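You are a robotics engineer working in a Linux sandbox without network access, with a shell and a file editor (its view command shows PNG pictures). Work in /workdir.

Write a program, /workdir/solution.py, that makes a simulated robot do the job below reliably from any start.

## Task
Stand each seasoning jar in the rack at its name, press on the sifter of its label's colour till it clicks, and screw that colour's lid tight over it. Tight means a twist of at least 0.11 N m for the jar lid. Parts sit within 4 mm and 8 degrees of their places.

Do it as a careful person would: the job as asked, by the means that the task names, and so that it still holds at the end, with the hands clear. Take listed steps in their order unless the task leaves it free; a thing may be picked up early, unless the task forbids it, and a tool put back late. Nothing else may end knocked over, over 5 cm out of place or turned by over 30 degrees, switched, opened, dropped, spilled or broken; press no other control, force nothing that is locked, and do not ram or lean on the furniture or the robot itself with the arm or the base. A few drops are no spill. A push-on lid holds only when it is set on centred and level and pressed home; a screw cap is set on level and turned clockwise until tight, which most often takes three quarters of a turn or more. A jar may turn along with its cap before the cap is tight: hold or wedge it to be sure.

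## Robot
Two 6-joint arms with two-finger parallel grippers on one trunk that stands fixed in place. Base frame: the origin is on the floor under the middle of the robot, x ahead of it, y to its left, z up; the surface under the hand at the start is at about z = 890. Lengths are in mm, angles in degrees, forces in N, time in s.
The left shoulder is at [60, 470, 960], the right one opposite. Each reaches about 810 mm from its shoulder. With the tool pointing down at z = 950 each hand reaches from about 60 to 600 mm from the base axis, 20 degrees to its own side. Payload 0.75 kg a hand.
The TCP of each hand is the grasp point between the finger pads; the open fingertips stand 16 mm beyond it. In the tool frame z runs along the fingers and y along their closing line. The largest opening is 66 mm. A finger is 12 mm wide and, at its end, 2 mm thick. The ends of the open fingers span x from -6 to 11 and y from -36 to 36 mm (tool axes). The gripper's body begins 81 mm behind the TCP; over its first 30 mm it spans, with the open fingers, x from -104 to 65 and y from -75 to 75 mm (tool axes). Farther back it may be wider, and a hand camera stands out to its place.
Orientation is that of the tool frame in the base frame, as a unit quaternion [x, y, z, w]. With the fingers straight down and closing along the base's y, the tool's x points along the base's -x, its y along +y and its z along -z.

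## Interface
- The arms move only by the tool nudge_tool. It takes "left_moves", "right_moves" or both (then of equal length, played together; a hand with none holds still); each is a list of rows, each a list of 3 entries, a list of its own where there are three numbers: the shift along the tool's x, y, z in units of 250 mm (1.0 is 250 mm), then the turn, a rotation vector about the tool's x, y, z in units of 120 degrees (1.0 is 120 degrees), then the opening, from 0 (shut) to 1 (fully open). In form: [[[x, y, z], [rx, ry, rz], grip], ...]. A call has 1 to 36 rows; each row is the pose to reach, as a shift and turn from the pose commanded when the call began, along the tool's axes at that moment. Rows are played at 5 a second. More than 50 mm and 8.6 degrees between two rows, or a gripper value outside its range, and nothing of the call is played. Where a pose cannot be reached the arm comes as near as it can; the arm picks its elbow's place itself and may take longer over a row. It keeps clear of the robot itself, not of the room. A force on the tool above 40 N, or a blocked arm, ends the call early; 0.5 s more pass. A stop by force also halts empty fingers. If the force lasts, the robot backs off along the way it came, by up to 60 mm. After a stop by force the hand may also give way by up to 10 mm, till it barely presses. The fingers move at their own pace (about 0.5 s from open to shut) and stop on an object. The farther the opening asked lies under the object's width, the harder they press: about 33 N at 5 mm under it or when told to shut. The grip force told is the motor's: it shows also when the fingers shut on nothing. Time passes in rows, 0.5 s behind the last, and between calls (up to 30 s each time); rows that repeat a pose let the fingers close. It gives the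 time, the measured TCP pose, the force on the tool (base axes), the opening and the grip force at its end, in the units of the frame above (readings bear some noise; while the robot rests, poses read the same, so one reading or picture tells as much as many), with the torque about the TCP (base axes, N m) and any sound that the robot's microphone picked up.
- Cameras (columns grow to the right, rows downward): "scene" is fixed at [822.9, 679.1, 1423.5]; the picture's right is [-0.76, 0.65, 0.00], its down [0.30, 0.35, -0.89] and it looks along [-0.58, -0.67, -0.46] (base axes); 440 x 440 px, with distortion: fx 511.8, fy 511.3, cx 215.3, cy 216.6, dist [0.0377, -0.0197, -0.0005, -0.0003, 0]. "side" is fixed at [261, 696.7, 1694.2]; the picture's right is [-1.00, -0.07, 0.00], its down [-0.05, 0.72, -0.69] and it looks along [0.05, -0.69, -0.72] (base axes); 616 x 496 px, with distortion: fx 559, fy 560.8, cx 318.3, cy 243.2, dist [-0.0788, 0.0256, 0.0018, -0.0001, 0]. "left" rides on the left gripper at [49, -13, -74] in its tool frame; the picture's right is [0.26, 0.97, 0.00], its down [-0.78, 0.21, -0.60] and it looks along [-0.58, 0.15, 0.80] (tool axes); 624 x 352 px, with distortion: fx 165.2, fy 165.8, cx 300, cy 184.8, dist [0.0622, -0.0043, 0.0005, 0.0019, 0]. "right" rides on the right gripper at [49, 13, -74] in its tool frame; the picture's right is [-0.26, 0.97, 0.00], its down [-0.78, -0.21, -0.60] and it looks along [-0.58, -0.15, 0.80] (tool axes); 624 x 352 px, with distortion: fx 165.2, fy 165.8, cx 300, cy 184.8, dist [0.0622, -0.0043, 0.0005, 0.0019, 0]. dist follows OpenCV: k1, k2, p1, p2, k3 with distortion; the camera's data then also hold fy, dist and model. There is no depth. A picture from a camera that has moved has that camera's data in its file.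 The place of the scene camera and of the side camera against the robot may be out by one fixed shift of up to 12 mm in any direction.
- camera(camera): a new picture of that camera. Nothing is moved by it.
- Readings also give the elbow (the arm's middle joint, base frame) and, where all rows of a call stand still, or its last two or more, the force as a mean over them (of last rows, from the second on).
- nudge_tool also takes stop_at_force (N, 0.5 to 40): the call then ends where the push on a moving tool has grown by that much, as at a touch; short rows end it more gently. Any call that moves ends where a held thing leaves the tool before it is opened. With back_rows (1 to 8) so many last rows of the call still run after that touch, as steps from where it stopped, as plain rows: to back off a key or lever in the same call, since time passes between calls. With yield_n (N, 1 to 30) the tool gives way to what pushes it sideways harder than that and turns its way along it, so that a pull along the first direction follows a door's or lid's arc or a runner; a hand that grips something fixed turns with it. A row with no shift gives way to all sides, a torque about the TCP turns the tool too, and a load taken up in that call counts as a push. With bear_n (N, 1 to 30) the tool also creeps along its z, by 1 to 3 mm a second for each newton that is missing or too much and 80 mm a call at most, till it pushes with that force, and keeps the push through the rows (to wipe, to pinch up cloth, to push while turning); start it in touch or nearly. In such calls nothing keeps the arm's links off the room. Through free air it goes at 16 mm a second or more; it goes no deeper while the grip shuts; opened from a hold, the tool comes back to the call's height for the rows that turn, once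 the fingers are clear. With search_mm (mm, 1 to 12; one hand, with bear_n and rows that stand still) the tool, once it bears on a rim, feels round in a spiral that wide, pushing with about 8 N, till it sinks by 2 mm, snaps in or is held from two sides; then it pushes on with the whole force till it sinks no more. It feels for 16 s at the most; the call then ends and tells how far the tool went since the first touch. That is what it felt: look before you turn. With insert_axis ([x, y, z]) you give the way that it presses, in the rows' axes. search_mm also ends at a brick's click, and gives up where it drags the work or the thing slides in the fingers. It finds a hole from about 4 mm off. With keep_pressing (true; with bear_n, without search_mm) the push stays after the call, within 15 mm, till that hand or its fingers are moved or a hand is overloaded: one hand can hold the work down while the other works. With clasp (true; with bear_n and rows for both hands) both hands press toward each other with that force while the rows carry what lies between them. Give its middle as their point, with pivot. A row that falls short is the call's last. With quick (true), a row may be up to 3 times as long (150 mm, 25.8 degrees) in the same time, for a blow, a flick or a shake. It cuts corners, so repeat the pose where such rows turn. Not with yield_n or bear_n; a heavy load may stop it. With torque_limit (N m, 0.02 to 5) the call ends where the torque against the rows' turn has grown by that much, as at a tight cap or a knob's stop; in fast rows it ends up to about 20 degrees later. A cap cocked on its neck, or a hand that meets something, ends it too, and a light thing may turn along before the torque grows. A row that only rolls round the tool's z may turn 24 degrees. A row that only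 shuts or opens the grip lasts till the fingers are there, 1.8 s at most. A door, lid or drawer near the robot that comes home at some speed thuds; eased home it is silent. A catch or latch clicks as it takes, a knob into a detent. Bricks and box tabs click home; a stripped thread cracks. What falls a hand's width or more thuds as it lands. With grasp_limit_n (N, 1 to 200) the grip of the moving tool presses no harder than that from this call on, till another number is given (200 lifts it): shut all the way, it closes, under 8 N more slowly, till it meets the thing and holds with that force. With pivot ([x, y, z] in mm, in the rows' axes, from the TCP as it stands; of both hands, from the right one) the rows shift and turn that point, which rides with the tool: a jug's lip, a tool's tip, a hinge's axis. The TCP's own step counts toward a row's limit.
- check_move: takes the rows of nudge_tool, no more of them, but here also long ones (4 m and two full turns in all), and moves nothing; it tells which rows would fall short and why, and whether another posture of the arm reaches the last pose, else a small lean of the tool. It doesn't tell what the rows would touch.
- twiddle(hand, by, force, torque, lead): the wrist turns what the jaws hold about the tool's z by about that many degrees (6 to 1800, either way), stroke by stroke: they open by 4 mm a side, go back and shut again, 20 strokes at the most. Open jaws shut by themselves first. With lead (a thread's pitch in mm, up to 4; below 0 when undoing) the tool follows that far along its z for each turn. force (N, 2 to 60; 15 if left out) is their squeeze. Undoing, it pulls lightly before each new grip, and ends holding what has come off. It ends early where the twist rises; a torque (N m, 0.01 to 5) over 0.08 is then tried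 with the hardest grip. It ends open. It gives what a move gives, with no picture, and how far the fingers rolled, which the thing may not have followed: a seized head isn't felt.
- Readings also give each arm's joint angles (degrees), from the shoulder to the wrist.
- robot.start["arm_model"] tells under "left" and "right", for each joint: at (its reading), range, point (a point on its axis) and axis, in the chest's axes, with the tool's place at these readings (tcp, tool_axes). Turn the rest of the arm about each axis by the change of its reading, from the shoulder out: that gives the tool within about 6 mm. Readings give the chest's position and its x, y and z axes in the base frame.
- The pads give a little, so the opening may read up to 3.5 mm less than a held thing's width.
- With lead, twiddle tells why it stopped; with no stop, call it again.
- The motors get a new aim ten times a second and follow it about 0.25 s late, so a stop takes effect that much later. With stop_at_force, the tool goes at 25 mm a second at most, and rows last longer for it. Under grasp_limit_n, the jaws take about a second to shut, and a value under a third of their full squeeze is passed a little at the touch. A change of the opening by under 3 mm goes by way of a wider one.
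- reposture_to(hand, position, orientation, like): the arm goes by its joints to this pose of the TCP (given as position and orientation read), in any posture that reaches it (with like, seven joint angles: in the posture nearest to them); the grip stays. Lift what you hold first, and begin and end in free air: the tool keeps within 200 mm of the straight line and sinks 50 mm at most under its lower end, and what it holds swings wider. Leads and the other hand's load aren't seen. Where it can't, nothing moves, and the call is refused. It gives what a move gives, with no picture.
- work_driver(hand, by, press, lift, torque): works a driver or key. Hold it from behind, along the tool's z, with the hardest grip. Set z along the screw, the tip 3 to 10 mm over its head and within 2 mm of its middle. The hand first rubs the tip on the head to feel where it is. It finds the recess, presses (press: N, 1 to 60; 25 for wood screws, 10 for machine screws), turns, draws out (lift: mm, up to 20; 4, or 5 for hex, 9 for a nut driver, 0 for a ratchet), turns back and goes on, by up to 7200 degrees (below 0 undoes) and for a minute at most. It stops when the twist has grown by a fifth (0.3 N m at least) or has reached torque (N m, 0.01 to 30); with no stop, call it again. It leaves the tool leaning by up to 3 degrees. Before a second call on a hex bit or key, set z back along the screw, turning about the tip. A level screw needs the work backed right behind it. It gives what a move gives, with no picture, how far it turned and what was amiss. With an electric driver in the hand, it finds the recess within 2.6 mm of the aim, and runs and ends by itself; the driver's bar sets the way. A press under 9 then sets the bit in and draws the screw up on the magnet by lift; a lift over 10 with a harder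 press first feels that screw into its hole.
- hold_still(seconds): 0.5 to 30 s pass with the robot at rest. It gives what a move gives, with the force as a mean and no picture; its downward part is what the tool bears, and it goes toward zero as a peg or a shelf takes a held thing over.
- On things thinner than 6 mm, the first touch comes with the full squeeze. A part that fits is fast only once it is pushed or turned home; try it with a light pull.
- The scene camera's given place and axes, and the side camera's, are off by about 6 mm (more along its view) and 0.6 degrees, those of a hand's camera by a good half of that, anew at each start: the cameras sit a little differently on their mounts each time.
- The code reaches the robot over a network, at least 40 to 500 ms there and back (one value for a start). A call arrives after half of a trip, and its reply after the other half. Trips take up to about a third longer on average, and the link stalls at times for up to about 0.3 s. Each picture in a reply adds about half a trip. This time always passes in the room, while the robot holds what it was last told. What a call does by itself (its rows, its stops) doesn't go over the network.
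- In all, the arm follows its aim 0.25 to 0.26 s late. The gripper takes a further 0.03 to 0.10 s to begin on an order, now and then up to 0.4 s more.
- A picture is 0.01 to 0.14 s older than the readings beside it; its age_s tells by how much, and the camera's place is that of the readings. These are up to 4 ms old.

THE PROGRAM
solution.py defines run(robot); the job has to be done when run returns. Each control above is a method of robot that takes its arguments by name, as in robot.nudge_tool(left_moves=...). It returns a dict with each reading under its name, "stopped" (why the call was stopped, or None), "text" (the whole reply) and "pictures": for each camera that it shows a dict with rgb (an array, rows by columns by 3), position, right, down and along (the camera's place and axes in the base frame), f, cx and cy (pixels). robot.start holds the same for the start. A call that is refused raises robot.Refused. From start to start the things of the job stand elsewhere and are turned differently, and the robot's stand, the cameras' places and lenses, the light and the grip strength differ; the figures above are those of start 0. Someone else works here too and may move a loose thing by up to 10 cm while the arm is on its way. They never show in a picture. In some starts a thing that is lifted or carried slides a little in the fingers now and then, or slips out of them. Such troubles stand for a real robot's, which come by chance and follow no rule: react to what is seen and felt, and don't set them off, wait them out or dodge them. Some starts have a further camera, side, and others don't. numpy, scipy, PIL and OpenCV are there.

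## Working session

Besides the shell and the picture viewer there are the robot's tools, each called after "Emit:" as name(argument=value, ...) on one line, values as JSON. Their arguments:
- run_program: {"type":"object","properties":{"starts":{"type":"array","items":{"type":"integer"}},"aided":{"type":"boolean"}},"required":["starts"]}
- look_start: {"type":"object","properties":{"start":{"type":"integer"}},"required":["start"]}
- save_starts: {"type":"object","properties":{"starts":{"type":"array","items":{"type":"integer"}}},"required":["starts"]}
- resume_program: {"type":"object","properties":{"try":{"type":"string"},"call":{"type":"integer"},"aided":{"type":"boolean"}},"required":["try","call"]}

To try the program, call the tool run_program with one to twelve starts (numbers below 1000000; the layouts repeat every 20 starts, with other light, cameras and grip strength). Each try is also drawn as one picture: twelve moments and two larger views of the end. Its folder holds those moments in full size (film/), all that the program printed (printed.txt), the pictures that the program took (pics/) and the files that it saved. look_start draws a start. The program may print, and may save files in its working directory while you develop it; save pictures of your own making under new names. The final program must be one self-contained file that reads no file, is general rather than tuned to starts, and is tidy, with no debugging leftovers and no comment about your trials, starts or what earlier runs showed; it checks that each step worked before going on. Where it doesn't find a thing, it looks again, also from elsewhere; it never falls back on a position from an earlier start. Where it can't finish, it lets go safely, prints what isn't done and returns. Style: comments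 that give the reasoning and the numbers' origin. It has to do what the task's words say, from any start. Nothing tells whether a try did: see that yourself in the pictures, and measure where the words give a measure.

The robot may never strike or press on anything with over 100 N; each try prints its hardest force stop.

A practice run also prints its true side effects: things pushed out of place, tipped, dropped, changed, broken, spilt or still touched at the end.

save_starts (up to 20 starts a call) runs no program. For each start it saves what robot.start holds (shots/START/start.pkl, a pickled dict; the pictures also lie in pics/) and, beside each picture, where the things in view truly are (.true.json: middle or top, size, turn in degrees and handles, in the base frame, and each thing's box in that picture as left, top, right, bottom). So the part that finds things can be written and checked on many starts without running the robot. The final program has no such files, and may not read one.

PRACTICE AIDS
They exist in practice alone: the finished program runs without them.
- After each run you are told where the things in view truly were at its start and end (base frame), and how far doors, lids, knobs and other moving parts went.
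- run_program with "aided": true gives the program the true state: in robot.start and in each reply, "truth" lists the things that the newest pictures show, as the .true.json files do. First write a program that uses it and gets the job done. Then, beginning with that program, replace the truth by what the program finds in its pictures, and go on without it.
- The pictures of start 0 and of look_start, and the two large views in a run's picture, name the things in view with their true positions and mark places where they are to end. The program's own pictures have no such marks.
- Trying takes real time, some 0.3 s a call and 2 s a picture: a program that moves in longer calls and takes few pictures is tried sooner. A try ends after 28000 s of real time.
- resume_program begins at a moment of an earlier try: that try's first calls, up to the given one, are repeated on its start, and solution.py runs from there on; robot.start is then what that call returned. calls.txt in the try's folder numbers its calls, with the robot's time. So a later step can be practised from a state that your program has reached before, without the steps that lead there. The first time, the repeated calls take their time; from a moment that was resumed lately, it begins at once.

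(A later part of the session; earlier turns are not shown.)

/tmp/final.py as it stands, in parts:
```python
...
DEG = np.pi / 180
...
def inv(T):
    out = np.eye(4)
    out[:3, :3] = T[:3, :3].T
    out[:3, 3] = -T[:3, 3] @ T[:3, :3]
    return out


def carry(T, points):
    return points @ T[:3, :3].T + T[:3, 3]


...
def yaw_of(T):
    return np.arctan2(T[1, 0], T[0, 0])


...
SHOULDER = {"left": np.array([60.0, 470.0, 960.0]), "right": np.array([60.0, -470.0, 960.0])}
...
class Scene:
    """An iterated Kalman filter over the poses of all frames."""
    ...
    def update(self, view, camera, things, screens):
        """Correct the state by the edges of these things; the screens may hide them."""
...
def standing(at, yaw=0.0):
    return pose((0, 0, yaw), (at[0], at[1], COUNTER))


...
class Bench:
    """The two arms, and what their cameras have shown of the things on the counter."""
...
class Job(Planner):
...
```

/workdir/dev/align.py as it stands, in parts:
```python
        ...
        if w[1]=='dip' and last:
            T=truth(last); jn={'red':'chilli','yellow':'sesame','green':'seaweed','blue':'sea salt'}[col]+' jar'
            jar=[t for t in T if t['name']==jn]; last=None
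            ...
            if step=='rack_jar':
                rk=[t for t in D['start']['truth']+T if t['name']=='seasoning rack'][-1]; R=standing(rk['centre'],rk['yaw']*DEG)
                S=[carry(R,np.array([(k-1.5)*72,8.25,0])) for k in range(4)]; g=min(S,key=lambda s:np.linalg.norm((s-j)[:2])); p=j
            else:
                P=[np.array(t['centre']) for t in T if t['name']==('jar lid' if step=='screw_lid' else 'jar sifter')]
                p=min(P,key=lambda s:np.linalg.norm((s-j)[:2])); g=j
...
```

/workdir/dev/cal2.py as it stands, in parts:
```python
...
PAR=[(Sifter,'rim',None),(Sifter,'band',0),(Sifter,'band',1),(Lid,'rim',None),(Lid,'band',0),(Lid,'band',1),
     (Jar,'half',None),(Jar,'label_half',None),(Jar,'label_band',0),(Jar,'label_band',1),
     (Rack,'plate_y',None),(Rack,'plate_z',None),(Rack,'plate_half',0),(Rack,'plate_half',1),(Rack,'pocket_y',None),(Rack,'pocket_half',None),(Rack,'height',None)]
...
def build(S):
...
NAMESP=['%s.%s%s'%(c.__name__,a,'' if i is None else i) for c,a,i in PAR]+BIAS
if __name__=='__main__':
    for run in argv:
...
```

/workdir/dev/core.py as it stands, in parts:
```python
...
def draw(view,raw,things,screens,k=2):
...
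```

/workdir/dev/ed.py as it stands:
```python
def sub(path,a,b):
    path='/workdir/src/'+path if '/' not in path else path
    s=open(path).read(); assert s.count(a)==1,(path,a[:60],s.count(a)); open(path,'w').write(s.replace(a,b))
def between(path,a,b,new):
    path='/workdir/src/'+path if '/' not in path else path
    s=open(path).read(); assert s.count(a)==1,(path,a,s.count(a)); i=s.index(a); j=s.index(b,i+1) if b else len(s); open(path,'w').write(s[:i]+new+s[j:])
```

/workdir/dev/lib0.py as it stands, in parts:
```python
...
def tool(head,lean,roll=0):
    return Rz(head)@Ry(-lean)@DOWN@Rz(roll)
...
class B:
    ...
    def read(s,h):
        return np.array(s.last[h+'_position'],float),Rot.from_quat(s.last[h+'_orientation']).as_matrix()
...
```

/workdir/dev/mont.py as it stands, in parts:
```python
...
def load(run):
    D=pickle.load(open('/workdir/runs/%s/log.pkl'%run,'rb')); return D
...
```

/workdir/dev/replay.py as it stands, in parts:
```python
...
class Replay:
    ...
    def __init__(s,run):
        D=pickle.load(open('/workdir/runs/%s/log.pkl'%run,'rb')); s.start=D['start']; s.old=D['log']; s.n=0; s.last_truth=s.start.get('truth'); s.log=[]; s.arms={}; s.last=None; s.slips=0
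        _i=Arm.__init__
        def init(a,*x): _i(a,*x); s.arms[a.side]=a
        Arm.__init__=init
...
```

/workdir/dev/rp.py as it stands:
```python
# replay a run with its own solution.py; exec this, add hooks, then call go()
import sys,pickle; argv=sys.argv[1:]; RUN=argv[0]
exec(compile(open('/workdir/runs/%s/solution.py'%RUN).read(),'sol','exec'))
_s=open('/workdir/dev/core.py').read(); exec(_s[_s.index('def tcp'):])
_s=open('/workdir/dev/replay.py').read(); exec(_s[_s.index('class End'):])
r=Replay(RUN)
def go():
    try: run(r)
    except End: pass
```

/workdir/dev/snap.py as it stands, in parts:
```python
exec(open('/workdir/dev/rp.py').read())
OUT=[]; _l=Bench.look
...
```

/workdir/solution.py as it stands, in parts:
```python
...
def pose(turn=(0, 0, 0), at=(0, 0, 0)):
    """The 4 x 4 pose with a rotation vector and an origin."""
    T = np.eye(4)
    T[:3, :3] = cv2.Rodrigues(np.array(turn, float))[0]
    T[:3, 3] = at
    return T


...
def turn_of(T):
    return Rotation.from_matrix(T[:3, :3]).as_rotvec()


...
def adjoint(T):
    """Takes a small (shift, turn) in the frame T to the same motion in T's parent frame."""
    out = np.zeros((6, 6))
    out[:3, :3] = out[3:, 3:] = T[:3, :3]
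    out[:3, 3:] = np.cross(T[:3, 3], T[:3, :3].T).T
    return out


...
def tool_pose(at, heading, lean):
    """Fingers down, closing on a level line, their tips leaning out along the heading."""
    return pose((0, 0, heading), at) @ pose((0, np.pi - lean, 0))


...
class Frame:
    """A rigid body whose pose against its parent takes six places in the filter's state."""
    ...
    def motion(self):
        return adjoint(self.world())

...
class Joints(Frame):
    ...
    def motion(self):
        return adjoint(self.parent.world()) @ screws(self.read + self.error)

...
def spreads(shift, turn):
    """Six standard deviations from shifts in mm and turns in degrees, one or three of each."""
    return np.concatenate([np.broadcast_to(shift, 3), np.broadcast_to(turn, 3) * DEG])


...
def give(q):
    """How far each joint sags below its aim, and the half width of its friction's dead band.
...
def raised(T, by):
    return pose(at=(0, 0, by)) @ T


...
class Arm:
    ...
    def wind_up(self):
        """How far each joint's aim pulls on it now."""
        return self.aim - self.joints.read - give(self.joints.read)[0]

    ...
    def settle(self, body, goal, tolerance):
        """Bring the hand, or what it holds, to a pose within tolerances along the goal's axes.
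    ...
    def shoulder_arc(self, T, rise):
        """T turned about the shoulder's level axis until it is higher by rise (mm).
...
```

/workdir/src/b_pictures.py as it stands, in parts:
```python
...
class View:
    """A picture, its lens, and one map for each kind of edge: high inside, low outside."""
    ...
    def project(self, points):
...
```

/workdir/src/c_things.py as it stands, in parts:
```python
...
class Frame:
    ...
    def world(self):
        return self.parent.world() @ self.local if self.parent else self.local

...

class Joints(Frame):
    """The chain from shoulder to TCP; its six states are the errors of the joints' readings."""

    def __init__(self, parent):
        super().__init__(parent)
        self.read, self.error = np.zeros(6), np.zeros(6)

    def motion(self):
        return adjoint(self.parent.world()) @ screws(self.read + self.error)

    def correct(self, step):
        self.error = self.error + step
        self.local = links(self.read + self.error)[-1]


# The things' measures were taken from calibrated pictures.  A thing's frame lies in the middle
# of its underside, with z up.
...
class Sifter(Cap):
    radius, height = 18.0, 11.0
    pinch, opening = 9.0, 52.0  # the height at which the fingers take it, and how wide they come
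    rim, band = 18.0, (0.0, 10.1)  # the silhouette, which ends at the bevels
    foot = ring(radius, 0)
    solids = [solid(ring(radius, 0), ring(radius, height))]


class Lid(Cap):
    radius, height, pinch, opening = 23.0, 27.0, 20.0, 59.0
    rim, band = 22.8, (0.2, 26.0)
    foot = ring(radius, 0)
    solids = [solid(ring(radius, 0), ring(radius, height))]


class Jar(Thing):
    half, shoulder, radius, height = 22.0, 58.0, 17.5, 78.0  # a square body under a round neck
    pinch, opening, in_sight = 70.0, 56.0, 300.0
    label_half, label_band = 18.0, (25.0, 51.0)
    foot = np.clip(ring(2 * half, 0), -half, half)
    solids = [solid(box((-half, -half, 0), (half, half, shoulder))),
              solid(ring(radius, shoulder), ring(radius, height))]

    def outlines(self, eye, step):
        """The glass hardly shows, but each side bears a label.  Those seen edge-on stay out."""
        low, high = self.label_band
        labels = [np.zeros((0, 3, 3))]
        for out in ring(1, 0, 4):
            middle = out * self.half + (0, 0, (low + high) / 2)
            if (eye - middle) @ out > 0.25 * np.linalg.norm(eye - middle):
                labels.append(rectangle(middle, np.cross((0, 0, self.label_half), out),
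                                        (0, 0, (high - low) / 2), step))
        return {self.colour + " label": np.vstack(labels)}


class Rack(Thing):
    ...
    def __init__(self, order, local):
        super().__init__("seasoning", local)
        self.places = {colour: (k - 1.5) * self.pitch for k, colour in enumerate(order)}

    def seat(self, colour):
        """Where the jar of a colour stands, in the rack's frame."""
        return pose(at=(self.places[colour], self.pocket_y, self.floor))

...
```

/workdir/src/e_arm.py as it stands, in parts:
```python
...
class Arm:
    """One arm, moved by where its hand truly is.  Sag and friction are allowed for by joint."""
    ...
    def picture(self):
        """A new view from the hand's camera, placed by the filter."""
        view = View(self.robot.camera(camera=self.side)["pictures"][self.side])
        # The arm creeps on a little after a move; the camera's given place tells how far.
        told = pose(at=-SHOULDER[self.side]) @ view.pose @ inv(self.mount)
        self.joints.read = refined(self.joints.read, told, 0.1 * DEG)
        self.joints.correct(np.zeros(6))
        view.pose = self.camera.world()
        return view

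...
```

```bash
cd /workdir; cat > dev/bias.py <<'E'
# replay with the run's own logic but the present perception; relative errors of load and target at each dip
import sys
exec(open('/workdir/dev/rp.py').read())
for f in 'bcd':
    import glob; exec(open(glob.glob('/workdir/src/%s_*.py'%f)[0]).read().replace('class Joints(Frame)','class Joints(Frame)'))
def picture(self):
    view = View(self.robot.camera(camera=self.side)["pictures"][self.side]); view.pose = self.camera.world(); return view
Arm.picture=picture
if len(argv)>1: exec(open(argv[1]).read())
_dip=Arm.dip; J=[]; OUT=[]
_init=Bench.__init__
def init(s,r): _init(s,r); J.append(s)
Bench.__init__=init
def et(t):
    n={'Jar':{'red':'chilli','yellow':'sesame','green':'seaweed','blue':'sea salt','seasoning':''}[t.colour]+' jar','Lid':'jar lid','Sifter':'jar sifter','Rack':'seasoning rack'}[type(t).__name__]
    c=carry(t.world(),np.array([0,0,t.height/2])); L=[u for u in r.last_truth if u['name']==n]
    if not L: return np.full(3,np.nan)
    return c-min(L,key=lambda u:np.linalg.norm(c-u['centre']))['centre']
def dip(s,*a,**k):
    job=J[0]; rad=s.tool.world()[:2,3]-SHOULDER[s.side][:2]; rad/=np.linalg.norm(rad); sg=1 if s.side=='left' else -1
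    if not isinstance(s.load,Jar):
        d=et(s.load)-et(job.parts[Jar,s.load.colour])
        if np.abs(d).max()<6: OUT.append((type(s.load).__name__,d[:2]@rad,sg*(rad[0]*d[1]-rad[1]*d[0]),d[2],len(r.log)))
    return _dip(s,*a,**k)
Arm.dip=dip
import io,contextlib
with contextlib.redirect_stdout(io.StringIO()): go()
for k in('Sifter','Lid'):
    A=np.array([o[1:4] for o in OUT if o[0]==k])
    if len(A): print(RUN,k,len(A),A.mean(0),A.std(0),'calls',len(r.log),'of',len(r.old),'slips',r.slips)
E
python3 - <<'E'
exec(open('/workdir/dev/ed.py').read())
sub('c_things.py','rim, band = 18.0, (0.0, 10.1)','rim, band = 17.9, (0.15, 10.4)')
sub('c_things.py','rim, band = 22.8, (0.2, 26.0)','rim, band = 22.67, (0.35, 26.3)')
sub('c_things.py','label_half, label_band = 18.0, (25.0, 51.0)','label_out, label_half, label_band = 22.15, 17.85, (25.1, 51.15)')
sub('c_things.py','middle = out * self.half +','middle = out * self.label_out +')
between('e_arm.py','        # The arm creeps on','        view.pose = self.camera.world()','')
E
sed -i "s/(Jar,'half',None)/(Jar,'label_out',None)/" dev/cal2.py
export OMP_NUM_THREADS=1 OPENBLAS_NUM_THREADS=1; for r in 120 121 123 125 126; do echo 013_start$r; done | xargs -P2 -n1 python3 dev/bias.py | sort -k2,2 -s
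```

```text
(no output)
```

```bash
cd /workdir; sed -i 's/^with contextlib.redirect_stdout(io.StringIO()): go()/with contextlib.redirect_stdout(io.StringIO()) as so: go()\nif len(r.log)<len(r.old): print(RUN,so.getvalue()[-300:])/' dev/bias.py; export OMP_NUM_THREADS=1 OPENBLAS_NUM_THREADS=1; python3 dev/bias.py 013_start123; diff <(sed -n 1,900p runs/013_start123/solution.py) <(cat src/[a-w]_*.py) | grep -v '^[<>] *$' | grep '^[<>]' | head -40
```

```text
013_start123 diverged 36
cpu 8

<         self.maps = {"dark": -0.4 * np.log(rgb[..., 2] + 0.05)}
>         # The fingers have dark edges within them too, so their map is flat below a grey.
>         self.maps = {"dark": -0.4 * np.log(rgb[..., 2] + 0.05), "black": -np.clip(value, 0.35, 0.75)}
<     rim, band = 18.0, (0.0, 10.1)  # the silhouette, which ends at the bevels
>     rim, band = 17.9, (0.15, 10.4)  # the silhouette, which ends at the bevels
<     rim, band = 22.8, (0.2, 26.0)
>     rim, band = 22.67, (0.35, 26.3)
<     label_half, label_band = 18.0, (25.0, 51.0)
>     label_out, label_half, label_band = 22.15, 17.85, (25.1, 51.15)
<             middle = out * self.half + (0, 0, (low + high) / 2)
>             middle = out * self.label_out + (0, 0, (low + high) / 2)
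<         return {"dark": both[~covered]}
>         return {"black": both[~covered]}
<         offset += 0.2 * (self.names == "dark")  # bright ground eats into dark shapes
>         offset += 0.2 * np.isin(self.names, ("dark", "black"))  # bright ground eats into dark shapes
<         # The arm creeps on a little after a move; the camera's given place tells how far.
<         told = pose(at=-SHOULDER[self.side]) @ view.pose @ inv(self.mount)
<         self.joints.read = refined(self.joints.read, told, 0.1 * DEG)
<         self.joints.correct(np.zeros(6))
>             ((290, 130, 1080), -20, 10), ((280, 300, 1080), -20, 10), ((350, 340, 1090), -10, 15),
>             ((420, 340, 1090), -10, 20), ((490, 320, 1080), -10, 30)]
> PARKED = ((300, 380, 1080), -20, 10)  # clear of the other arm's work
> CRUISE = 1005.0  # the lowest TCP on a way: a hand passes over crockery, a jar over the rack
> CHANCE, SURE = 0.35, 0.3  # the share of its edges that a wrong fit finds; the belief to act on
> def station(side, at, heading, lean):
>     sign = 1 if side == "left" else -1
>     return tool_pose(np.multiply(at, (1, sign, 1)), sign * heading * DEG, lean * DEG)
> class Bench:
>     """The two arms, and what their cameras have shown of the things on the counter."""
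>     def __init__(self, robot):
>         self.scene = Scene()
>         self.arms = [Arm(robot, side, self.scene) for side in SHOULDER]
>         self.rack, self.parts = None, {}  # parts by kind and colour
>         self.ground = []  # places where things have stood, so that the counter lies between them
>     def things(self, but=None):
>         return [thing for thing in [self.rack, *self.parts.values()] if thing and thing is not but]
>     def travel(self, arm, goal, opening=None):
>         """Go to a pose, as low as the things between allow: a slipping load then falls least."""
>         for other in self.arms:
>             if other is not arm:
```

```bash
cd /workdir; cat > dev/events.py <<'E'
# faithful replay -> list of filter events, for the passive player
exec(open('/workdir/dev/rp.py').read())
EV=[]; depth=[0]
key=lambda t: None if t is None else 'rack' if isinstance(t,Rack) else (type(t).__name__,t.colour) if isinstance(t,Thing) else 'tool'
_take=Arm.take
def take(s,p):
    if r.log: EV.append(('take',s.side,len(r.log)-1 if r.log[-1][0]!='camera' else None,s.opening))
    depth[0]+=1; _take(s,p); depth[0]-=1
Arm.take=take
_look=Bench.look
def look(s,a,*x):
    EV.append(('look',a.side,len(r.log),a.opening)); depth[0]+=1
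    try: return _look(s,a,*x)
    finally: depth[0]-=1
Bench.look=look
_put,_loosen=Scene.put,Scene.loosen
def put(s,f,parent,local,doubt):
    if not depth[0] and isinstance(f,Thing): EV.append(('put',key(f),key(parent) if key(parent)!='tool' else [a.side for a in r.arms.values() if a.tool is parent][0],local.copy(),doubt))
    depth[0]+=1; _put(s,f,parent,local,doubt); depth[0]-=1
def loosen(s,f,doubt):
    if not depth[0] and isinstance(f,Thing): EV.append(('loosen',key(f),doubt))
    _loosen(s,f,doubt)
Scene.put,Scene.loosen=put,loosen
_dip=Arm.dip
def dip(s,*a,**k): EV.append(('dip',s.side,key(s.load),len(r.log))); return _dip(s,*a,**k)
Arm.dip=dip
import io,contextlib
with contextlib.redirect_stdout(io.StringIO()): go()
pickle.dump(EV,open('/workdir/runs/%s/events.pkl'%RUN,'wb')); print(RUN,len(EV),len(r.log),len(r.old),r.slips)
E
cat > dev/passive.py <<'E'
import sys; argv=sys.argv[1:]
exec(open('/workdir/dev/core.py').read())
class Passive:
    def __init__(s,run):
        D=pickle.load(open('/workdir/runs/%s/log.pkl'%run,'rb')); s.start=D['start']; s.log=D['log']; s.ev=pickle.load(open('/workdir/runs/%s/events.pkl'%run,'rb')); s.run=run
        s.job=Job(s); s.arms={a.side:a for a in s.job.arms}; s.truth=s.start.get('truth')
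    def camera(s,camera):
        c=s.log[s.n][2]; s.truth=c.get('truth',s.truth)
        return dict(c,pictures={k:dict(p,rgb=cv2.imdecode(p['png'],1)) for k,p in c['pictures'].items()})
    def thing(s,k): return s.job.rack if k=='rack' else s.arms[k].tool if isinstance(k,str) else k and s.job.parts.get((globals()[k[0]],k[1]))
    def true(s,t):
        n={'Jar':{'red':'chilli','yellow':'sesame','green':'seaweed','blue':'sea salt','seasoning':''}[t.colour]+' jar','Lid':'jar lid','Sifter':'jar sifter','Rack':'seasoning rack'}[type(t).__name__]
        c=carry(t.world(),np.array([0,0,t.height/2])); L=[u for u in s.truth or [] if u['name']==n]
        return min(L,key=lambda u:np.linalg.norm(c-u['centre'])) if L else None
    def et(s,t):
        u=s.true(t); return carry(t.world(),np.array([0,0,t.height/2]))-u['centre'] if u else np.full(3,np.nan)
    def play(s):
        sc=s.job.scene
        for e in s.ev:
            if e[0]=='take' and e[2] is not None: s.arms[e[1]].take(s.log[e[2]][2]); s.arms[e[1]].opening=e[3]
            elif e[0]=='look':
                s.n=e[2]
                if s.n>=len(s.log): return
                s.job.look(s.arms[e[1]])
            elif e[0]=='loosen' and s.thing(e[1]): sc.loosen(s.thing(e[1]),e[2])
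            elif e[0]=='put' and s.thing(e[1]):
                t,p,now=s.thing(e[1]),s.thing(e[2]),s.thing(e[1]).world()
                for a in s.arms.values():
                    if a.load is t: a.load=None
                if isinstance(e[2],str) and e[2]!='rack': sc.put(t,p,inv(p.world())@now,e[4]); s.arms[e[2]].load=t
                else: sc.put(t,p,e[3].copy() if p else standing(now[:3,3],yaw_of(now)),e[4])
            yield e
def bias(run):
    P=Passive(run); OUT=[]
    for e in P.play():
        if e[0]=='dip':
            a=P.arms[e[1]]; rad=a.tool.world()[:2,3]-SHOULDER[a.side][:2]; rad/=np.linalg.norm(rad); sg=1 if a.side=='left' else -1
            if e[2][0]!='Jar': d=P.et(a.load)-P.et(P.job.parts[Jar,e[2][1]])
            else:
                u=P.true(P.job.rack) or P.start['truth'][0]; seat=P.job.rack.seat(e[2][1])
                d=P.et(a.load)-((P.job.rack.world()-standing(u['centre'],u['yaw']*DEG))@seat)[:3,3]
            if np.abs(d).max()<6: OUT.append((e[2][0],d[:2]@rad,sg*(rad[0]*d[1]-rad[1]*d[0]),d[2]))
    for k in('Jar','Sifter','Lid'):
        A=np.array([o[1:4] for o in OUT if o[0]==k])
        if len(A): print(run,'%-6s %2d'%(k,len(A)),A.mean(0),A.std(0))
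if __name__=='__main__':
    if len(argv)>1: exec(argv[1])
    bias(argv[0])
E
export OMP_NUM_THREADS=1 OPENBLAS_NUM_THREADS=1; R="013_start120 013_start121 013_start123 013_start125 013_start126"; echo $R | xargs -P2 -n1 python3 dev/events.py; echo $R | xargs -P2 -n1 python3 dev/passive.py | sort -k2,2 -s
```

```text
013_start121 728 575 575 0
013_start120 789 617 617 0
013_start123 828 657 657 0
013_start125 885 702 702 0
013_start126 1611 1293 1293 0
013_start121 Jar     6 [-0.79  0.13  0.61] [0.3  0.41 0.21]
013_start120 Jar     5 [0.13 0.21 0.29] [0.18 0.34 0.28]
013_start123 Jar     6 [-0.26  0.47  0.42] [0.37 0.64 0.19]
013_start125 Jar     4 [-0.16 -0.68 -0.01] [0.48 0.25 0.35]
013_start126 Jar    12 [ 0.66  0.18 -0.5 ] [0.49 0.39 0.78]
013_start121 Lid     3 [ 0.25 -0.17  0.35] [0.24 0.64 0.61]
013_start120 Lid     4 [-0.12  0.01 -0.19] [0.43 0.3  0.34]
013_start123 Lid     4 [-0.63 -0.09 -0.33] [0.91 0.24 0.81]
013_start125 Lid     4 [-0.26  0.02  0.69] [0.32 0.29 0.4 ]
013_start126 Lid     3 [ 0.04  0.1  -0.15] [1.32 0.33 0.65]
013_start121 Sifter  3 [ 0.65 -0.05 -0.18] [0.22 0.67 0.17]
013_start120 Sifter  4 [ 0.34  0.32 -0.19] [0.35 0.52 0.26]
013_start123 Sifter  4 [ 1.22 -0.41 -0.57] [0.29 0.38 0.3 ]
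013_start125 Sifter  4 [ 0.79  0.28 -0.1 ] [0.19 0.23 0.49]
013_start126 Sifter 13 [ 1.69 -0.04 -0.29] [0.81 0.82 0.69]
```

```bash
cd /workdir; cat > /tmp/a.py <<'E'
import sys; sys.argv=['x']; __name__='x'
exec(open('/workdir/dev/cal2.py').read())
ims=[]
for run,ns in (('126',[402,422,440,706]),('123',[253,288,314,339]),('120',[205,234,257,280])):
    SS=pickle.load(open('/tmp/snap_013_start%s.pkl'%run,'rb'))
    for n in ns:
        S=[s for s in SS if s['n']==n][0]; view,sc,cam,things,screens=build(S); sc.update(view,cam,things,screens)
        h=[t for t in screens if getattr(t,'info',{}).get('held')][0]
        raw=np.clip(view.rgb*200,0,255).astype(np.uint8); k=5
        im=draw(view,raw,things,screens,k); c=(view.project(h.world()[:3,3][None])[0]*k).astype(int)
        ims.append(im[c[1]-330:c[1]+170,c[0]-210:c[0]+210].copy())
cv2.imwrite('/tmp/m.png',np.vstack([np.hstack(ims[i:i+4]) for i in (0,4,8)]))
E
python3 /tmp/a.py
```

```text
(no output)
```

View /tmp/m.png

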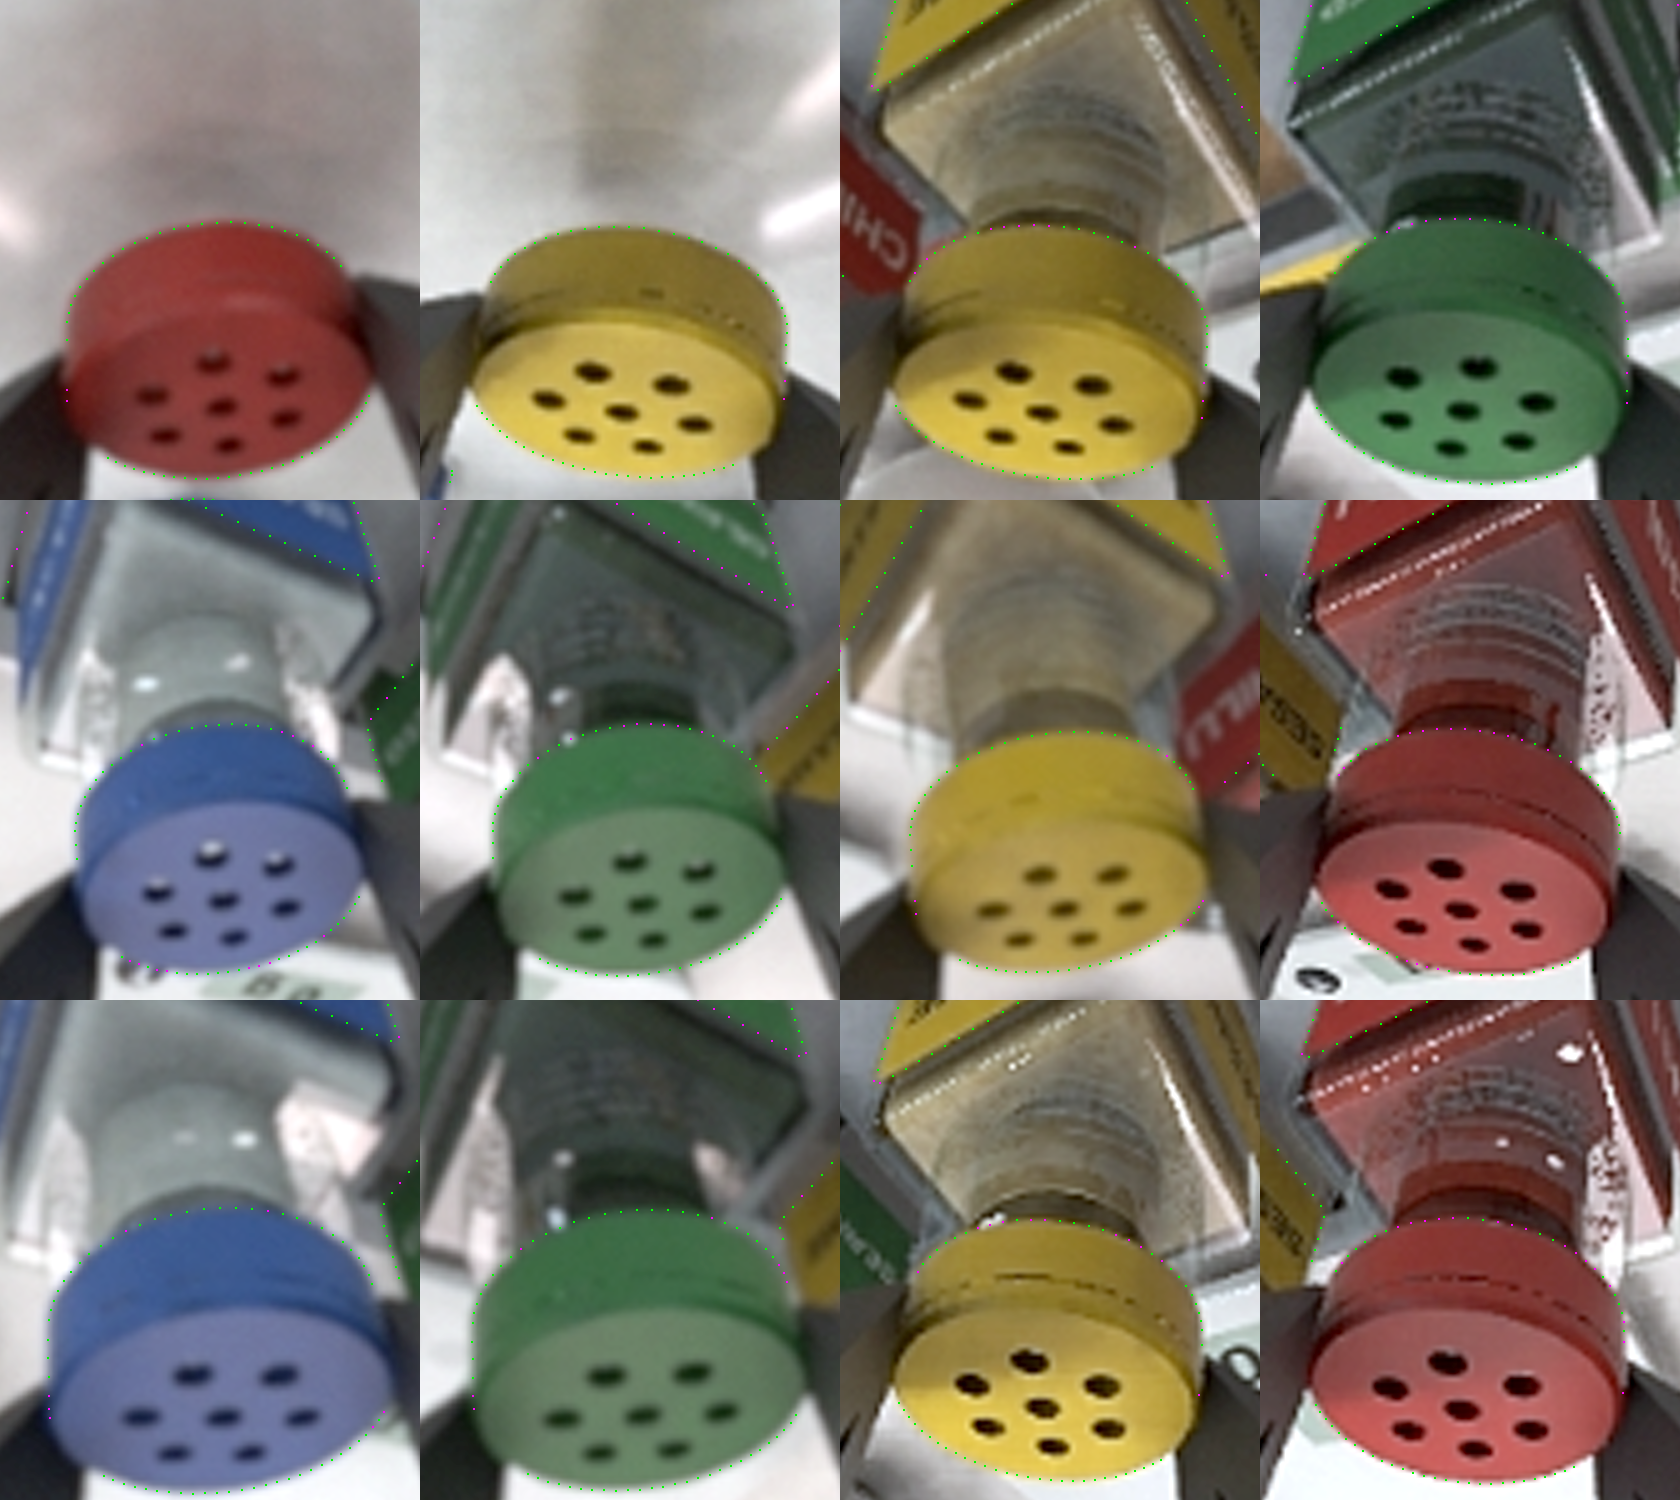

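```bash
cd /workdir; cat runs/013_start122/printed.txt | cut -c1-200; grep -v settle runs/013_start122/trace.txt | awk '$1>=32 && $1<=215' | cut -c1-190 | grep -E -B3 -A2 "left the tool|TROUBLE" | head -70
```

```text
41 rack_jar blue: the fingers missed the blue jar
54 rack_jar blue: the fingers missed the blue jar
68 rack_jar blue: the blue jar left the fingers
108 rack_jar blue: it was not found
148 rack_jar blue: it was not found
Not done: the blue jar is not in the rack; any later step on it is left out.
157 rack_jar green: the fingers missed the green jar
166 rack_jar green: the fingers missed the green jar
211 rack_jar yellow: the yellow jar is not where it was thought to be
218 rack_jar yellow: the yellow jar is not where it was thought to be
225 rack_jar yellow: the yellow jar is not where it was thought to be
230 rack_jar yellow: the yellow jar is not where it was thought to be
248 rack_jar yellow: the yellow jar left the fingers
Not done: the yellow jar is not in the rack; any later step on it is left out.
335 rack_jar red: the seasoning rack is not where it was thought to be
351 rack_jar red: the red jar has been moved
503 press_sifter red: the red sifter does not click
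525 press_sifter red: the left arm was stopped: stopped in row 1 (left hand): the force on the tool passed its limit at 40 N (the readings are from after the stop); the commanded pose is now the measu
534 press_sifter red: the left arm was stopped: stopped in row 2 (left hand): the force on the tool passed its limit at 40 N (the readings are from after the stop); the commanded pose is now the measu
542 press_sifter red: the left arm was stopped: stopped in row 2 (left hand): the force on the tool passed its limit at 40 N (the readings are from after the stop); the commanded pose is now the measu
548 press_sifter red: the left arm was stopped: stopped in row 3 (left hand): the force on the tool passed its limit at 42 N (the readings are from after the stop); the commanded pose is now the measu
Not done: the red jar has no sifter; any later step on it is left out.
cpu 129
wall {'nudge_tool': array([ 470.  , 1004.91, 2517.  ]), 'camera': array([191. , 224.5,   0. ])}
39 look l sR5/3 rJ4/5 bJ9/10 yJ9/8 gJ8/5
39    at (327.4 327.8 890.0 y-2.0 t0.0) e-t [ 4.4 -5.2  0. ] z929.0 y-92.0 t0 pinch [ 0.2  2.  69.5]
41 shut 28.6 31.3
41 !!TROUBLE rack_jar the fingers missed the blue jar
43 ===== rack_jar blue time 65.9
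43 -- look_at  
--
51 look l sR5/6 rJ6/4 bJ7/10 yJ4/3 gJ7/8
51    at (319.1 334.3 890.0 y86.0 t0.0) e-t [ 5.1 -5.7  0. ] z929.0 y-94.0 t0 pinch [ 2.2 -2.4 71.5]
54 shut 0.2 24.3
54 !!TROUBLE rack_jar the fingers missed the blue jar
56 ===== rack_jar blue time 86.4
56 -- look_at  
--
65 shut 35.4 31.2
67 look l sR7/3 rJ6/2 bJ9/10 | (304.4 351.7 907.4 y1.9 t1.1) e-t [ 8.  -2.9 -1.6] z948.0 y-87.0 t0
67 -- line_up left   seasoning rack
68 * None stopped in row 25 (left hand): the held thing left the tool; the commanded pose is now the measured one gap 0.0
68 !!TROUBLE rack_jar the blue jar left the fingers
68 -- lose blue jar
69 ===== rack_jar blue time 106.4
--
104 look r gL9/10 yL10/4 bL9/10 rL10/7
106 look r yL10/10
108 look r 
108 !!TROUBLE rack_jar it was not found
108 ===== rack_jar blue time 168.0
108 -- look_at  
--
144 look r gL9/10 yL9/4 bL9/10 rL9/7
146 look r yL9/10
148 look r 
148 !!TROUBLE rack_jar it was not found
148 ===== rack_jar green time 234.3
148 plan left lean 25 turn 90 spot None
--
153 look l gJ9/10
153    at (520.2 405.0 890.0 y16.1 t0.0) e-t [  7.2 -12.    0. ] z929.0 y-164.0 t0 pinch [ 0.8  1.5 70.5]
157 shut 0.0 24.1
157 !!TROUBLE rack_jar the fingers missed the green jar
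159 ===== rack_jar green time 250.8
159 -- look_at  
--
165 look l rJ9/3 gJ9/10
165    at (491.4 411.3 890.0 y28.0 t0.0) e-t [  6.4 -11.7   0. ] z929.0 y-152.0 t0 pinch [ 1.1 -0.1 69.9]
166 shut 27.0 30.8
166 !!TROUBLE rack_jar the fingers missed the green jar
168 ===== rack_jar green time 261.4
168 -- look_at  
--
208 -- pick left yellow jar 
210 look l sR7/4 rJ7/3
211 look l sR7/4 rJ7/3
211 !!TROUBLE rack_jar the yellow jar is not where it was thought to be
211 ===== rack_jar yellow time 312.4
211 -- look_at  
```

```bash
cd /workdir; grep -h -E "^[0-9]+ (stroke|strokes|\*) " runs/013_start123/trace.txt | cut -c1-230 | sed -n 5,48p
```

```text
368 strokes right lean 40 stroke 110
375 stroke 109 M [0.26, 0.04, 0.15] F [-7.7, -13.3, 0.5] wind [-0.   1.4 -1.1 -1.3  0.8  0.4] z 64.0 e-t [ 8.5  8.2 -0.5] z978.0 y-56.0 t1 rack e-t [8.1 6.2 0. ] z904.0 y-90.0 t0
382 stroke 110 M [0.02, 0.09, 0.16] F [-6.4, -11.6, 2.1] wind [-0.1  0.6 -0.1 -0.6  0.8 -0.2] z 63.2 e-t [6.5 7.1 0.7] z976.0 y-166.0 t0 rack e-t [8.1 6.2 0. ] z904.0 y-90.0 t0
389 stroke 109 M [0.06, 0.0, 0.16] F [-8.6, -12.7, -0.3] wind [ 0.1  1.5 -1.4 -1.1  1.2  0.2] z 62.6 e-t [7.3 7.3 0.1] z976.0 y85.0 t0 rack e-t [8.1 6.2 0. ] z904.0 y-90.0 t0
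396 stroke 110 M [0.15, 0.13, 0.13] F [-8.9, -14.3, -3.0] wind [ 0.2  0.4  0.1 -1.4  0.3  0.8] z 61.8 e-t [6.3 7.1 0.3] z975.0 y-24.0 t1 rack e-t [8.1 6.2 0. ] z904.0 y-90.0 t0
404 stroke 110 M [0.14, 0.09, 0.1] F [-6.9, -11.6, -0.6] wind [-0.   0.4  0.5 -0.8 -0.   0.6] z 60.7 e-t [6.7 5.9 0.2] z974.0 y-133.0 t2 rack e-t [8.1 6.2 0. ] z904.0 y-90.0 t0
413 stroke 110 M [-0.03, 0.04, 0.09] F [-4.1, -7.3, 2.9] wind [-0.1  0.3  0.8 -0.4 -0.4  0.5] z 60.0 e-t [7.4 5.9 0.5] z973.0 y117.0 t1 rack e-t [8.1 6.2 0. ] z904.0 y-90.0 t0
420 * None stopped in row 15 (right hand): the torque grew by the amount asked; the commanded pose is now the measured one gap 44.9
420 stroke 68 M [-0.28, 0.11, -0.11] F [3.8, 6.2, 3.9] wind [ 0.2  0.7 -0.6 -0.2  0.2  0.3] z 59.0 e-t [7.5 6.7 0.6] z972.0 y52.0 t0 rack e-t [8.1 6.2 0. ] z904.0 y-90.0 t0
428 * None stopped in row 3 (right hand): the torque grew by the amount asked; the commanded pose is now the measured one gap 45.3
428 stroke 3 M [0.07, -0.18, -0.21] F [-10.9, -6.7, -0.4] wind [ 0.2  0.7 -0.4 -0.2  0.2  0.3] z 58.6 e-t [ 8.6  8.8 -0.9] z973.0 y54.0 t1 rack e-t [8.1 6.2 0. ] z904.0 y-90.0 t0
455 strokes left lean 24 stroke 130
463 stroke 129 M [-0.03, -0.2, 0.16] F [-11.4, 7.4, 0.5] wind [ 0.   1.8 -2.  -0.9  1.4  0.3] z 64.7 e-t [8.3 5.6 1.2] z977.0 y136.0 t0 rack e-t [8.3 6.2 0. ] z904.0 y-90.0 t0
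470 stroke 130 M [0.01, 0.12, 0.17] F [-11.9, 10.3, 1.1] wind [ 0.2  0.9 -0.3 -0.5  0.8  0.4] z 63.8 e-t [9.3 9.1 0.2] z977.0 y7.0 t3 rack e-t [8.3 6.2 0. ] z904.0 y-90.0 t0
477 stroke 130 M [0.13, -0.05, 0.15] F [-11.3, 8.2, -0.1] wind [ 0.1  0.8  0.  -0.9  0.2  0.6] z 62.8 e-t [9.8 7.2 1.2] z975.0 y-122.0 t1 rack e-t [8.4 6.2 0. ] z904.0 y-90.0 t0
484 stroke 130 M [-0.02, -0.21, 0.17] F [-11.4, 7.4, 0.2] wind [ 0.1  1.3 -1.  -0.7  0.8  0.4] z 61.4 e-t [9.8 7.  0.8] z974.0 y109.0 t1 rack e-t [8.4 6.2 0. ] z904.0 y-90.0 t0
490 stroke 129 M [0.01, -0.17, 0.18] F [-11.4, 9.6, -0.1] wind [ 0.1  1.  -0.5 -0.7  0.4  0.7] z 60.4 e-t [9.7 7.8 0.8] z973.0 y-20.0 t1 rack e-t [8.4 6.2 0. ] z904.0 y-90.0 t0
496 * None stopped in row 17 (left hand): the torque grew by the amount asked; the commanded pose is now the measured one gap 45.2
496 stroke 79 M [0.06, 0.05, -0.1] F [0.5, -0.5, 0.1] wind [ 0.2  0.7 -0.5 -0.2  0.2  0.3] z 59.1 e-t [ 7.7  6.7 -0.5] z973.0 y-97.0 t1 rack e-t [8.4 6.2 0. ] z904.0 y-90.0 t0
503 * None stopped in row 3 (left hand): the torque grew by the amount asked; the commanded pose is now the measured one gap 45.4
503 stroke 3 M [-0.03, 0.07, -0.18] F [-8.6, 12.0, 1.3] wind [ 0.2  0.6 -0.4 -0.2  0.2  0.3] z 58.8 e-t [7.7 5.1 0.2] z972.0 y-95.0 t0 rack e-t [8.4 6.2 0. ] z904.0 y-90.0 t0
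529 strokes right lean 24 stroke 130
540 stroke 130 M [0.3, 0.12, 0.18] F [-9.1, -10.6, -1.1] wind [-0.2  1.1 -0.8 -0.7  0.7  0.1] z 64.5 e-t [8.8 7.1 0.8] z977.0 y-10.0 t1 rack e-t [8.6 6.3 0. ] z904.0 y-90.0 t0
547 stroke 130 M [0.11, 0.0, 0.15] F [-9.4, -11.1, 0.6] wind [-0.1  1.1 -0.9 -0.4  0.8 -0. ] z 63.6 e-t [9.4 8.3 0.8] z976.0 y-140.0 t1 rack e-t [8.5 6.3 0. ] z904.0 y-90.0 t0
553 stroke 130 M [0.19, 0.0, 0.12] F [-9.4, -11.4, -0.5] wind [-0.   1.  -0.7 -0.6  0.6  0.3] z 62.4 e-t [9.5 7.4 0.6] z975.0 y91.0 t0 rack e-t [8.5 6.3 0. ] z904.0 y-90.0 t0
560 stroke 129 M [0.1, 0.08, 0.14] F [-8.8, -12.2, -0.8] wind [ 0.1  0.5  0.4 -0.8  0.1  0.9] z 61.3 e-t [7.5 8.4 0.5] z974.0 y-36.0 t1 rack e-t [8.5 6.3 0. ] z904.0 y-90.0 t0
566 stroke 129 M [0.09, 0.11, 0.12] F [-9.3, -13.2, 0.4] wind [ 0.1  0.7 -0.  -0.9  0.3  0.9] z 60.3 e-t [8.6 7.4 0.5] z973.0 y-165.0 t0 rack e-t [8.5 6.3 0. ] z904.0 y-90.0 t0
572 * None stopped in row 17 (right hand): the torque grew by the amount asked; the commanded pose is now the measured one gap 45.1
572 stroke 78 M [-0.09, 0.01, -0.13] F [2.1, 3.0, 2.8] wind [ 0.2  0.7 -0.5 -0.2  0.2  0.3] z 59.0 e-t [8.6 6.5 0.3] z972.0 y119.0 t1 rack e-t [8.5 6.3 0. ] z904.0 y-90.0 t0
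580 * None stopped in row 3 (right hand): the torque grew by the amount asked; the commanded pose is now the measured one gap 45.0
580 stroke 4 M [0.09, -0.17, -0.18] F [-11.2, -6.5, -0.7] wind [ 0.2  0.6 -0.4 -0.2  0.2  0.3] z 58.5 e-t [10.9  8.7 -1.3] z973.0 y121.0 t0 rack e-t [8.5 6.3 0. ] z904.0 y-90.0 t0
602 strokes right lean 1 stroke 130
609 stroke 129 M [-0.02, 0.09, 0.13] F [12.0, 10.1, 5.5] wind [-0.5 -0.4  0.6 -0.2  0.2  0.9] z 65.1 e-t [9.6 7.  1.6] z977.0 y38.0 t1 rack e-t [8.6 6.2 0. ] z904.0 y-90.0 t0
615 stroke 129 M [-0.12, 0.04, 0.11] F [11.4, 9.8, 6.6] wind [-0.3 -0.4  0.7 -0.4 -0.3  1. ] z 64.5 e-t [9.9 7.4 1.9] z976.0 y-90.0 t1 rack e-t [8.6 6.2 0. ] z904.0 y-90.0 t0
623 stroke 129 M [-0.07, 0.04, 0.07] F [8.6, 7.4, 5.3] wind [-0.4 -0.1  0.2 -0.2  0.2  0.7] z 63.4 e-t [9.9 8.6 1.8] z975.0 y140.0 t1 rack e-t [8.6 6.2 0. ] z904.0 y-90.0 t0
631 stroke 130 M [0.1, -0.05, 0.1] F [6.2, 4.4, 1.4] wind [-0.4 -0.2  0.2  0.1  0.4  0.4] z 62.3 e-t [9.9 7.7 1.8] z974.0 y11.0 t1 rack e-t [8.6 6.2 0. ] z904.0 y-90.0 t0
639 stroke 130 M [-0.09, 0.18, 0.11] F [10.5, 8.3, 5.8] wind [-0.4 -0.1  0.2 -0.   0.3  0.4] z 61.0 e-t [10.7  7.5  1.4] z973.0 y-116.0 t1 rack e-t [8.6 6.2 0. ] z904.0 y-90.0 t0
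646 * None stopped in row 19 (right hand): the torque grew by the amount asked; the commanded pose is now the measured one gap 44.7
646 stroke 83 M [0.1, -0.05, -0.07] F [-0.9, -1.1, -0.5] wind [-0.2 -0.5  0.5 -0.2 -0.2  0.3] z 59.9 e-t [9.9 7.8 1.4] z972.0 y167.0 t0 rack e-t [8.6 6.2 0. ] z904.0 y-90.0 t0
653 * None stopped in row 3 (right hand): the torque grew by the amount asked; the commanded pose is now the measured one gap 45.5
653 stroke 5 M [0.07, -0.01, -0.1] F [0.1, 0.6, -0.5] wind [-0.2 -0.6  0.4  0.2 -0.2  0.3] z 58.8 e-t [9.6 7.5 0.3] z972.0 y167.0 t0 rack e-t [8.6 6.2 0. ] z904.0 y-90.0 t0
```

```bash
cd /workdir; cat > dev/exp_settle.py <<'E'
np.set_printoptions(precision=2,suppress=True,linewidth=200)
def run(robot):
    global SCATTER
    import pickle
    sc=Scene(); arm=Arm(robot,'left',sc); rng=np.random.default_rng(2)
    base=tool_pose((420,10,1050),-50*DEG,30*DEG); arm.go(base)
    body=Frame(arm.tool,inv(base)@pose(at=base[:3,3]+(0,0,-50)))
    tol=spreads((.5,.5,2.5),(1.2,1.2,1)); _give=give; _step=Arm.step; calls=[0]; _play=Arm.play
    def play(s,*a,**k): calls[0]+=1; return _play(s,*a,**k)
    Arm.play=play
    def miss(goal):
        now=body.world(); return np.append(goal[:3,3]-now[:3,3],turn_of(goal@inv(now)))
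    def stepper(k,ease,rate=.7):
        def step(self,change):
            q=self.joints.read+change; sag,band=give(q)
            aim=q+sag+np.where(change!=0,np.sign(change)*band*k,ease*self.wind_up())
            count=1+int(np.abs(aim-self.aim).max()/(rate*DEG))
            return list(np.linspace(self.aim,aim,count+1)[1:])+[aim]
        return step
    def A(goal):
        global SCATTER
        SCATTER=np.array([.1,.2,.2,.08,.08,.12])*DEG; Arm.step=_step; return arm.settle(body,goal,tol)
    def B(goal):
        global SCATTER
        SCATTER=np.array([.12,.25,.25,.15,.2,.15])*DEG; Arm.step=stepper(np.array([1,1,.5,.5,.3,.7]),1); return arm.settle(body,goal,tol)
    def solve(goal):
        now=body.world(); J=adjoint(pose(at=-now[:3,3]))@arm.joints.motion()/tol[:,None]; m=miss(goal)/tol
        return np.linalg.solve(J.T@J+np.eye(6)/(2*DEG)**2,J.T@m),np.abs(m).max()
    def C(goal):
        b=np.array([.3,1.,.8,.3,.35,.4])*DEG
        for k in range(7):
            ch,m=solve(goal)
            if m<1 or k==6: return m
            aim=arm.joints.read+give(arm.joints.read)[0]+ch if k==0 else arm.aim+ch/k**.7
            arm.play([aim+a*b for a in(2,-1.6,1.2,-.8,.4,0,0)],free=False)
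    def D(goal):
        for k in range(7):
            ch,m=solve(goal)
            if m<1 or k==6: return m
            band=give(arm.joints.read)[1]; w=arm.wind_up(); aim=arm.aim+ch
            for j in (0,1):
                if abs(ch[j])>.05*DEG: aim[j]+=np.sign(ch[j])*band[j]*.8-w[j]
            arm.play(list(np.linspace(arm.aim,aim,3)[1:])+[aim])
    R={}
    for t in range(14):
        for name,f in (('A',A),('B',B),('C',C),('D',D)):
            goal=pose(at=base[:3,3]+(0,0,-50)+rng.uniform(-8,8,3)*(1,1,.3))
            arm.go(raised(goal,14)@inv(body.local),goal@inv(body.local),pace=10); calls[0]=0; m0=miss(goal)
            m=f(goal); n=calls[0]; before=body.world()
            Arm.step=_step if t%2 else stepper(1,1,.35)
            arm.dip(8); want=arm.shoulder_arc(before,body.world()[2,3]-before[2,3]); d=(body.world()-want)[:3,3]
            R.setdefault(name,[]).append([n,m,d[0]*.62-d[1]*.78,d[0]*.78+d[1]*.62,before[2,3]-body.world()[2,3],t%2,np.hypot(*m0[:2])])
    for k,v in R.items():
        v=np.array(v); print(k,'steps %.1f fail %d'%(v[:,0].mean(),(v[:,1]>1).sum()),'worst %.1f'%v[:,1].max(),'first miss %.1f'%v[:,6].mean(),*['| dip%d'%i+' mean %s std %s'%(v[v[:,5]==i,2:5].mean(0),v[v[:,5]==i,2:5].std(0)) for i in(0,1)])
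    pickle.dump(R,open('settle.pkl','wb'))
E
cat src/[a-e]_*.py dev/exp_settle.py > solution.py
```

```text
(no output)
```

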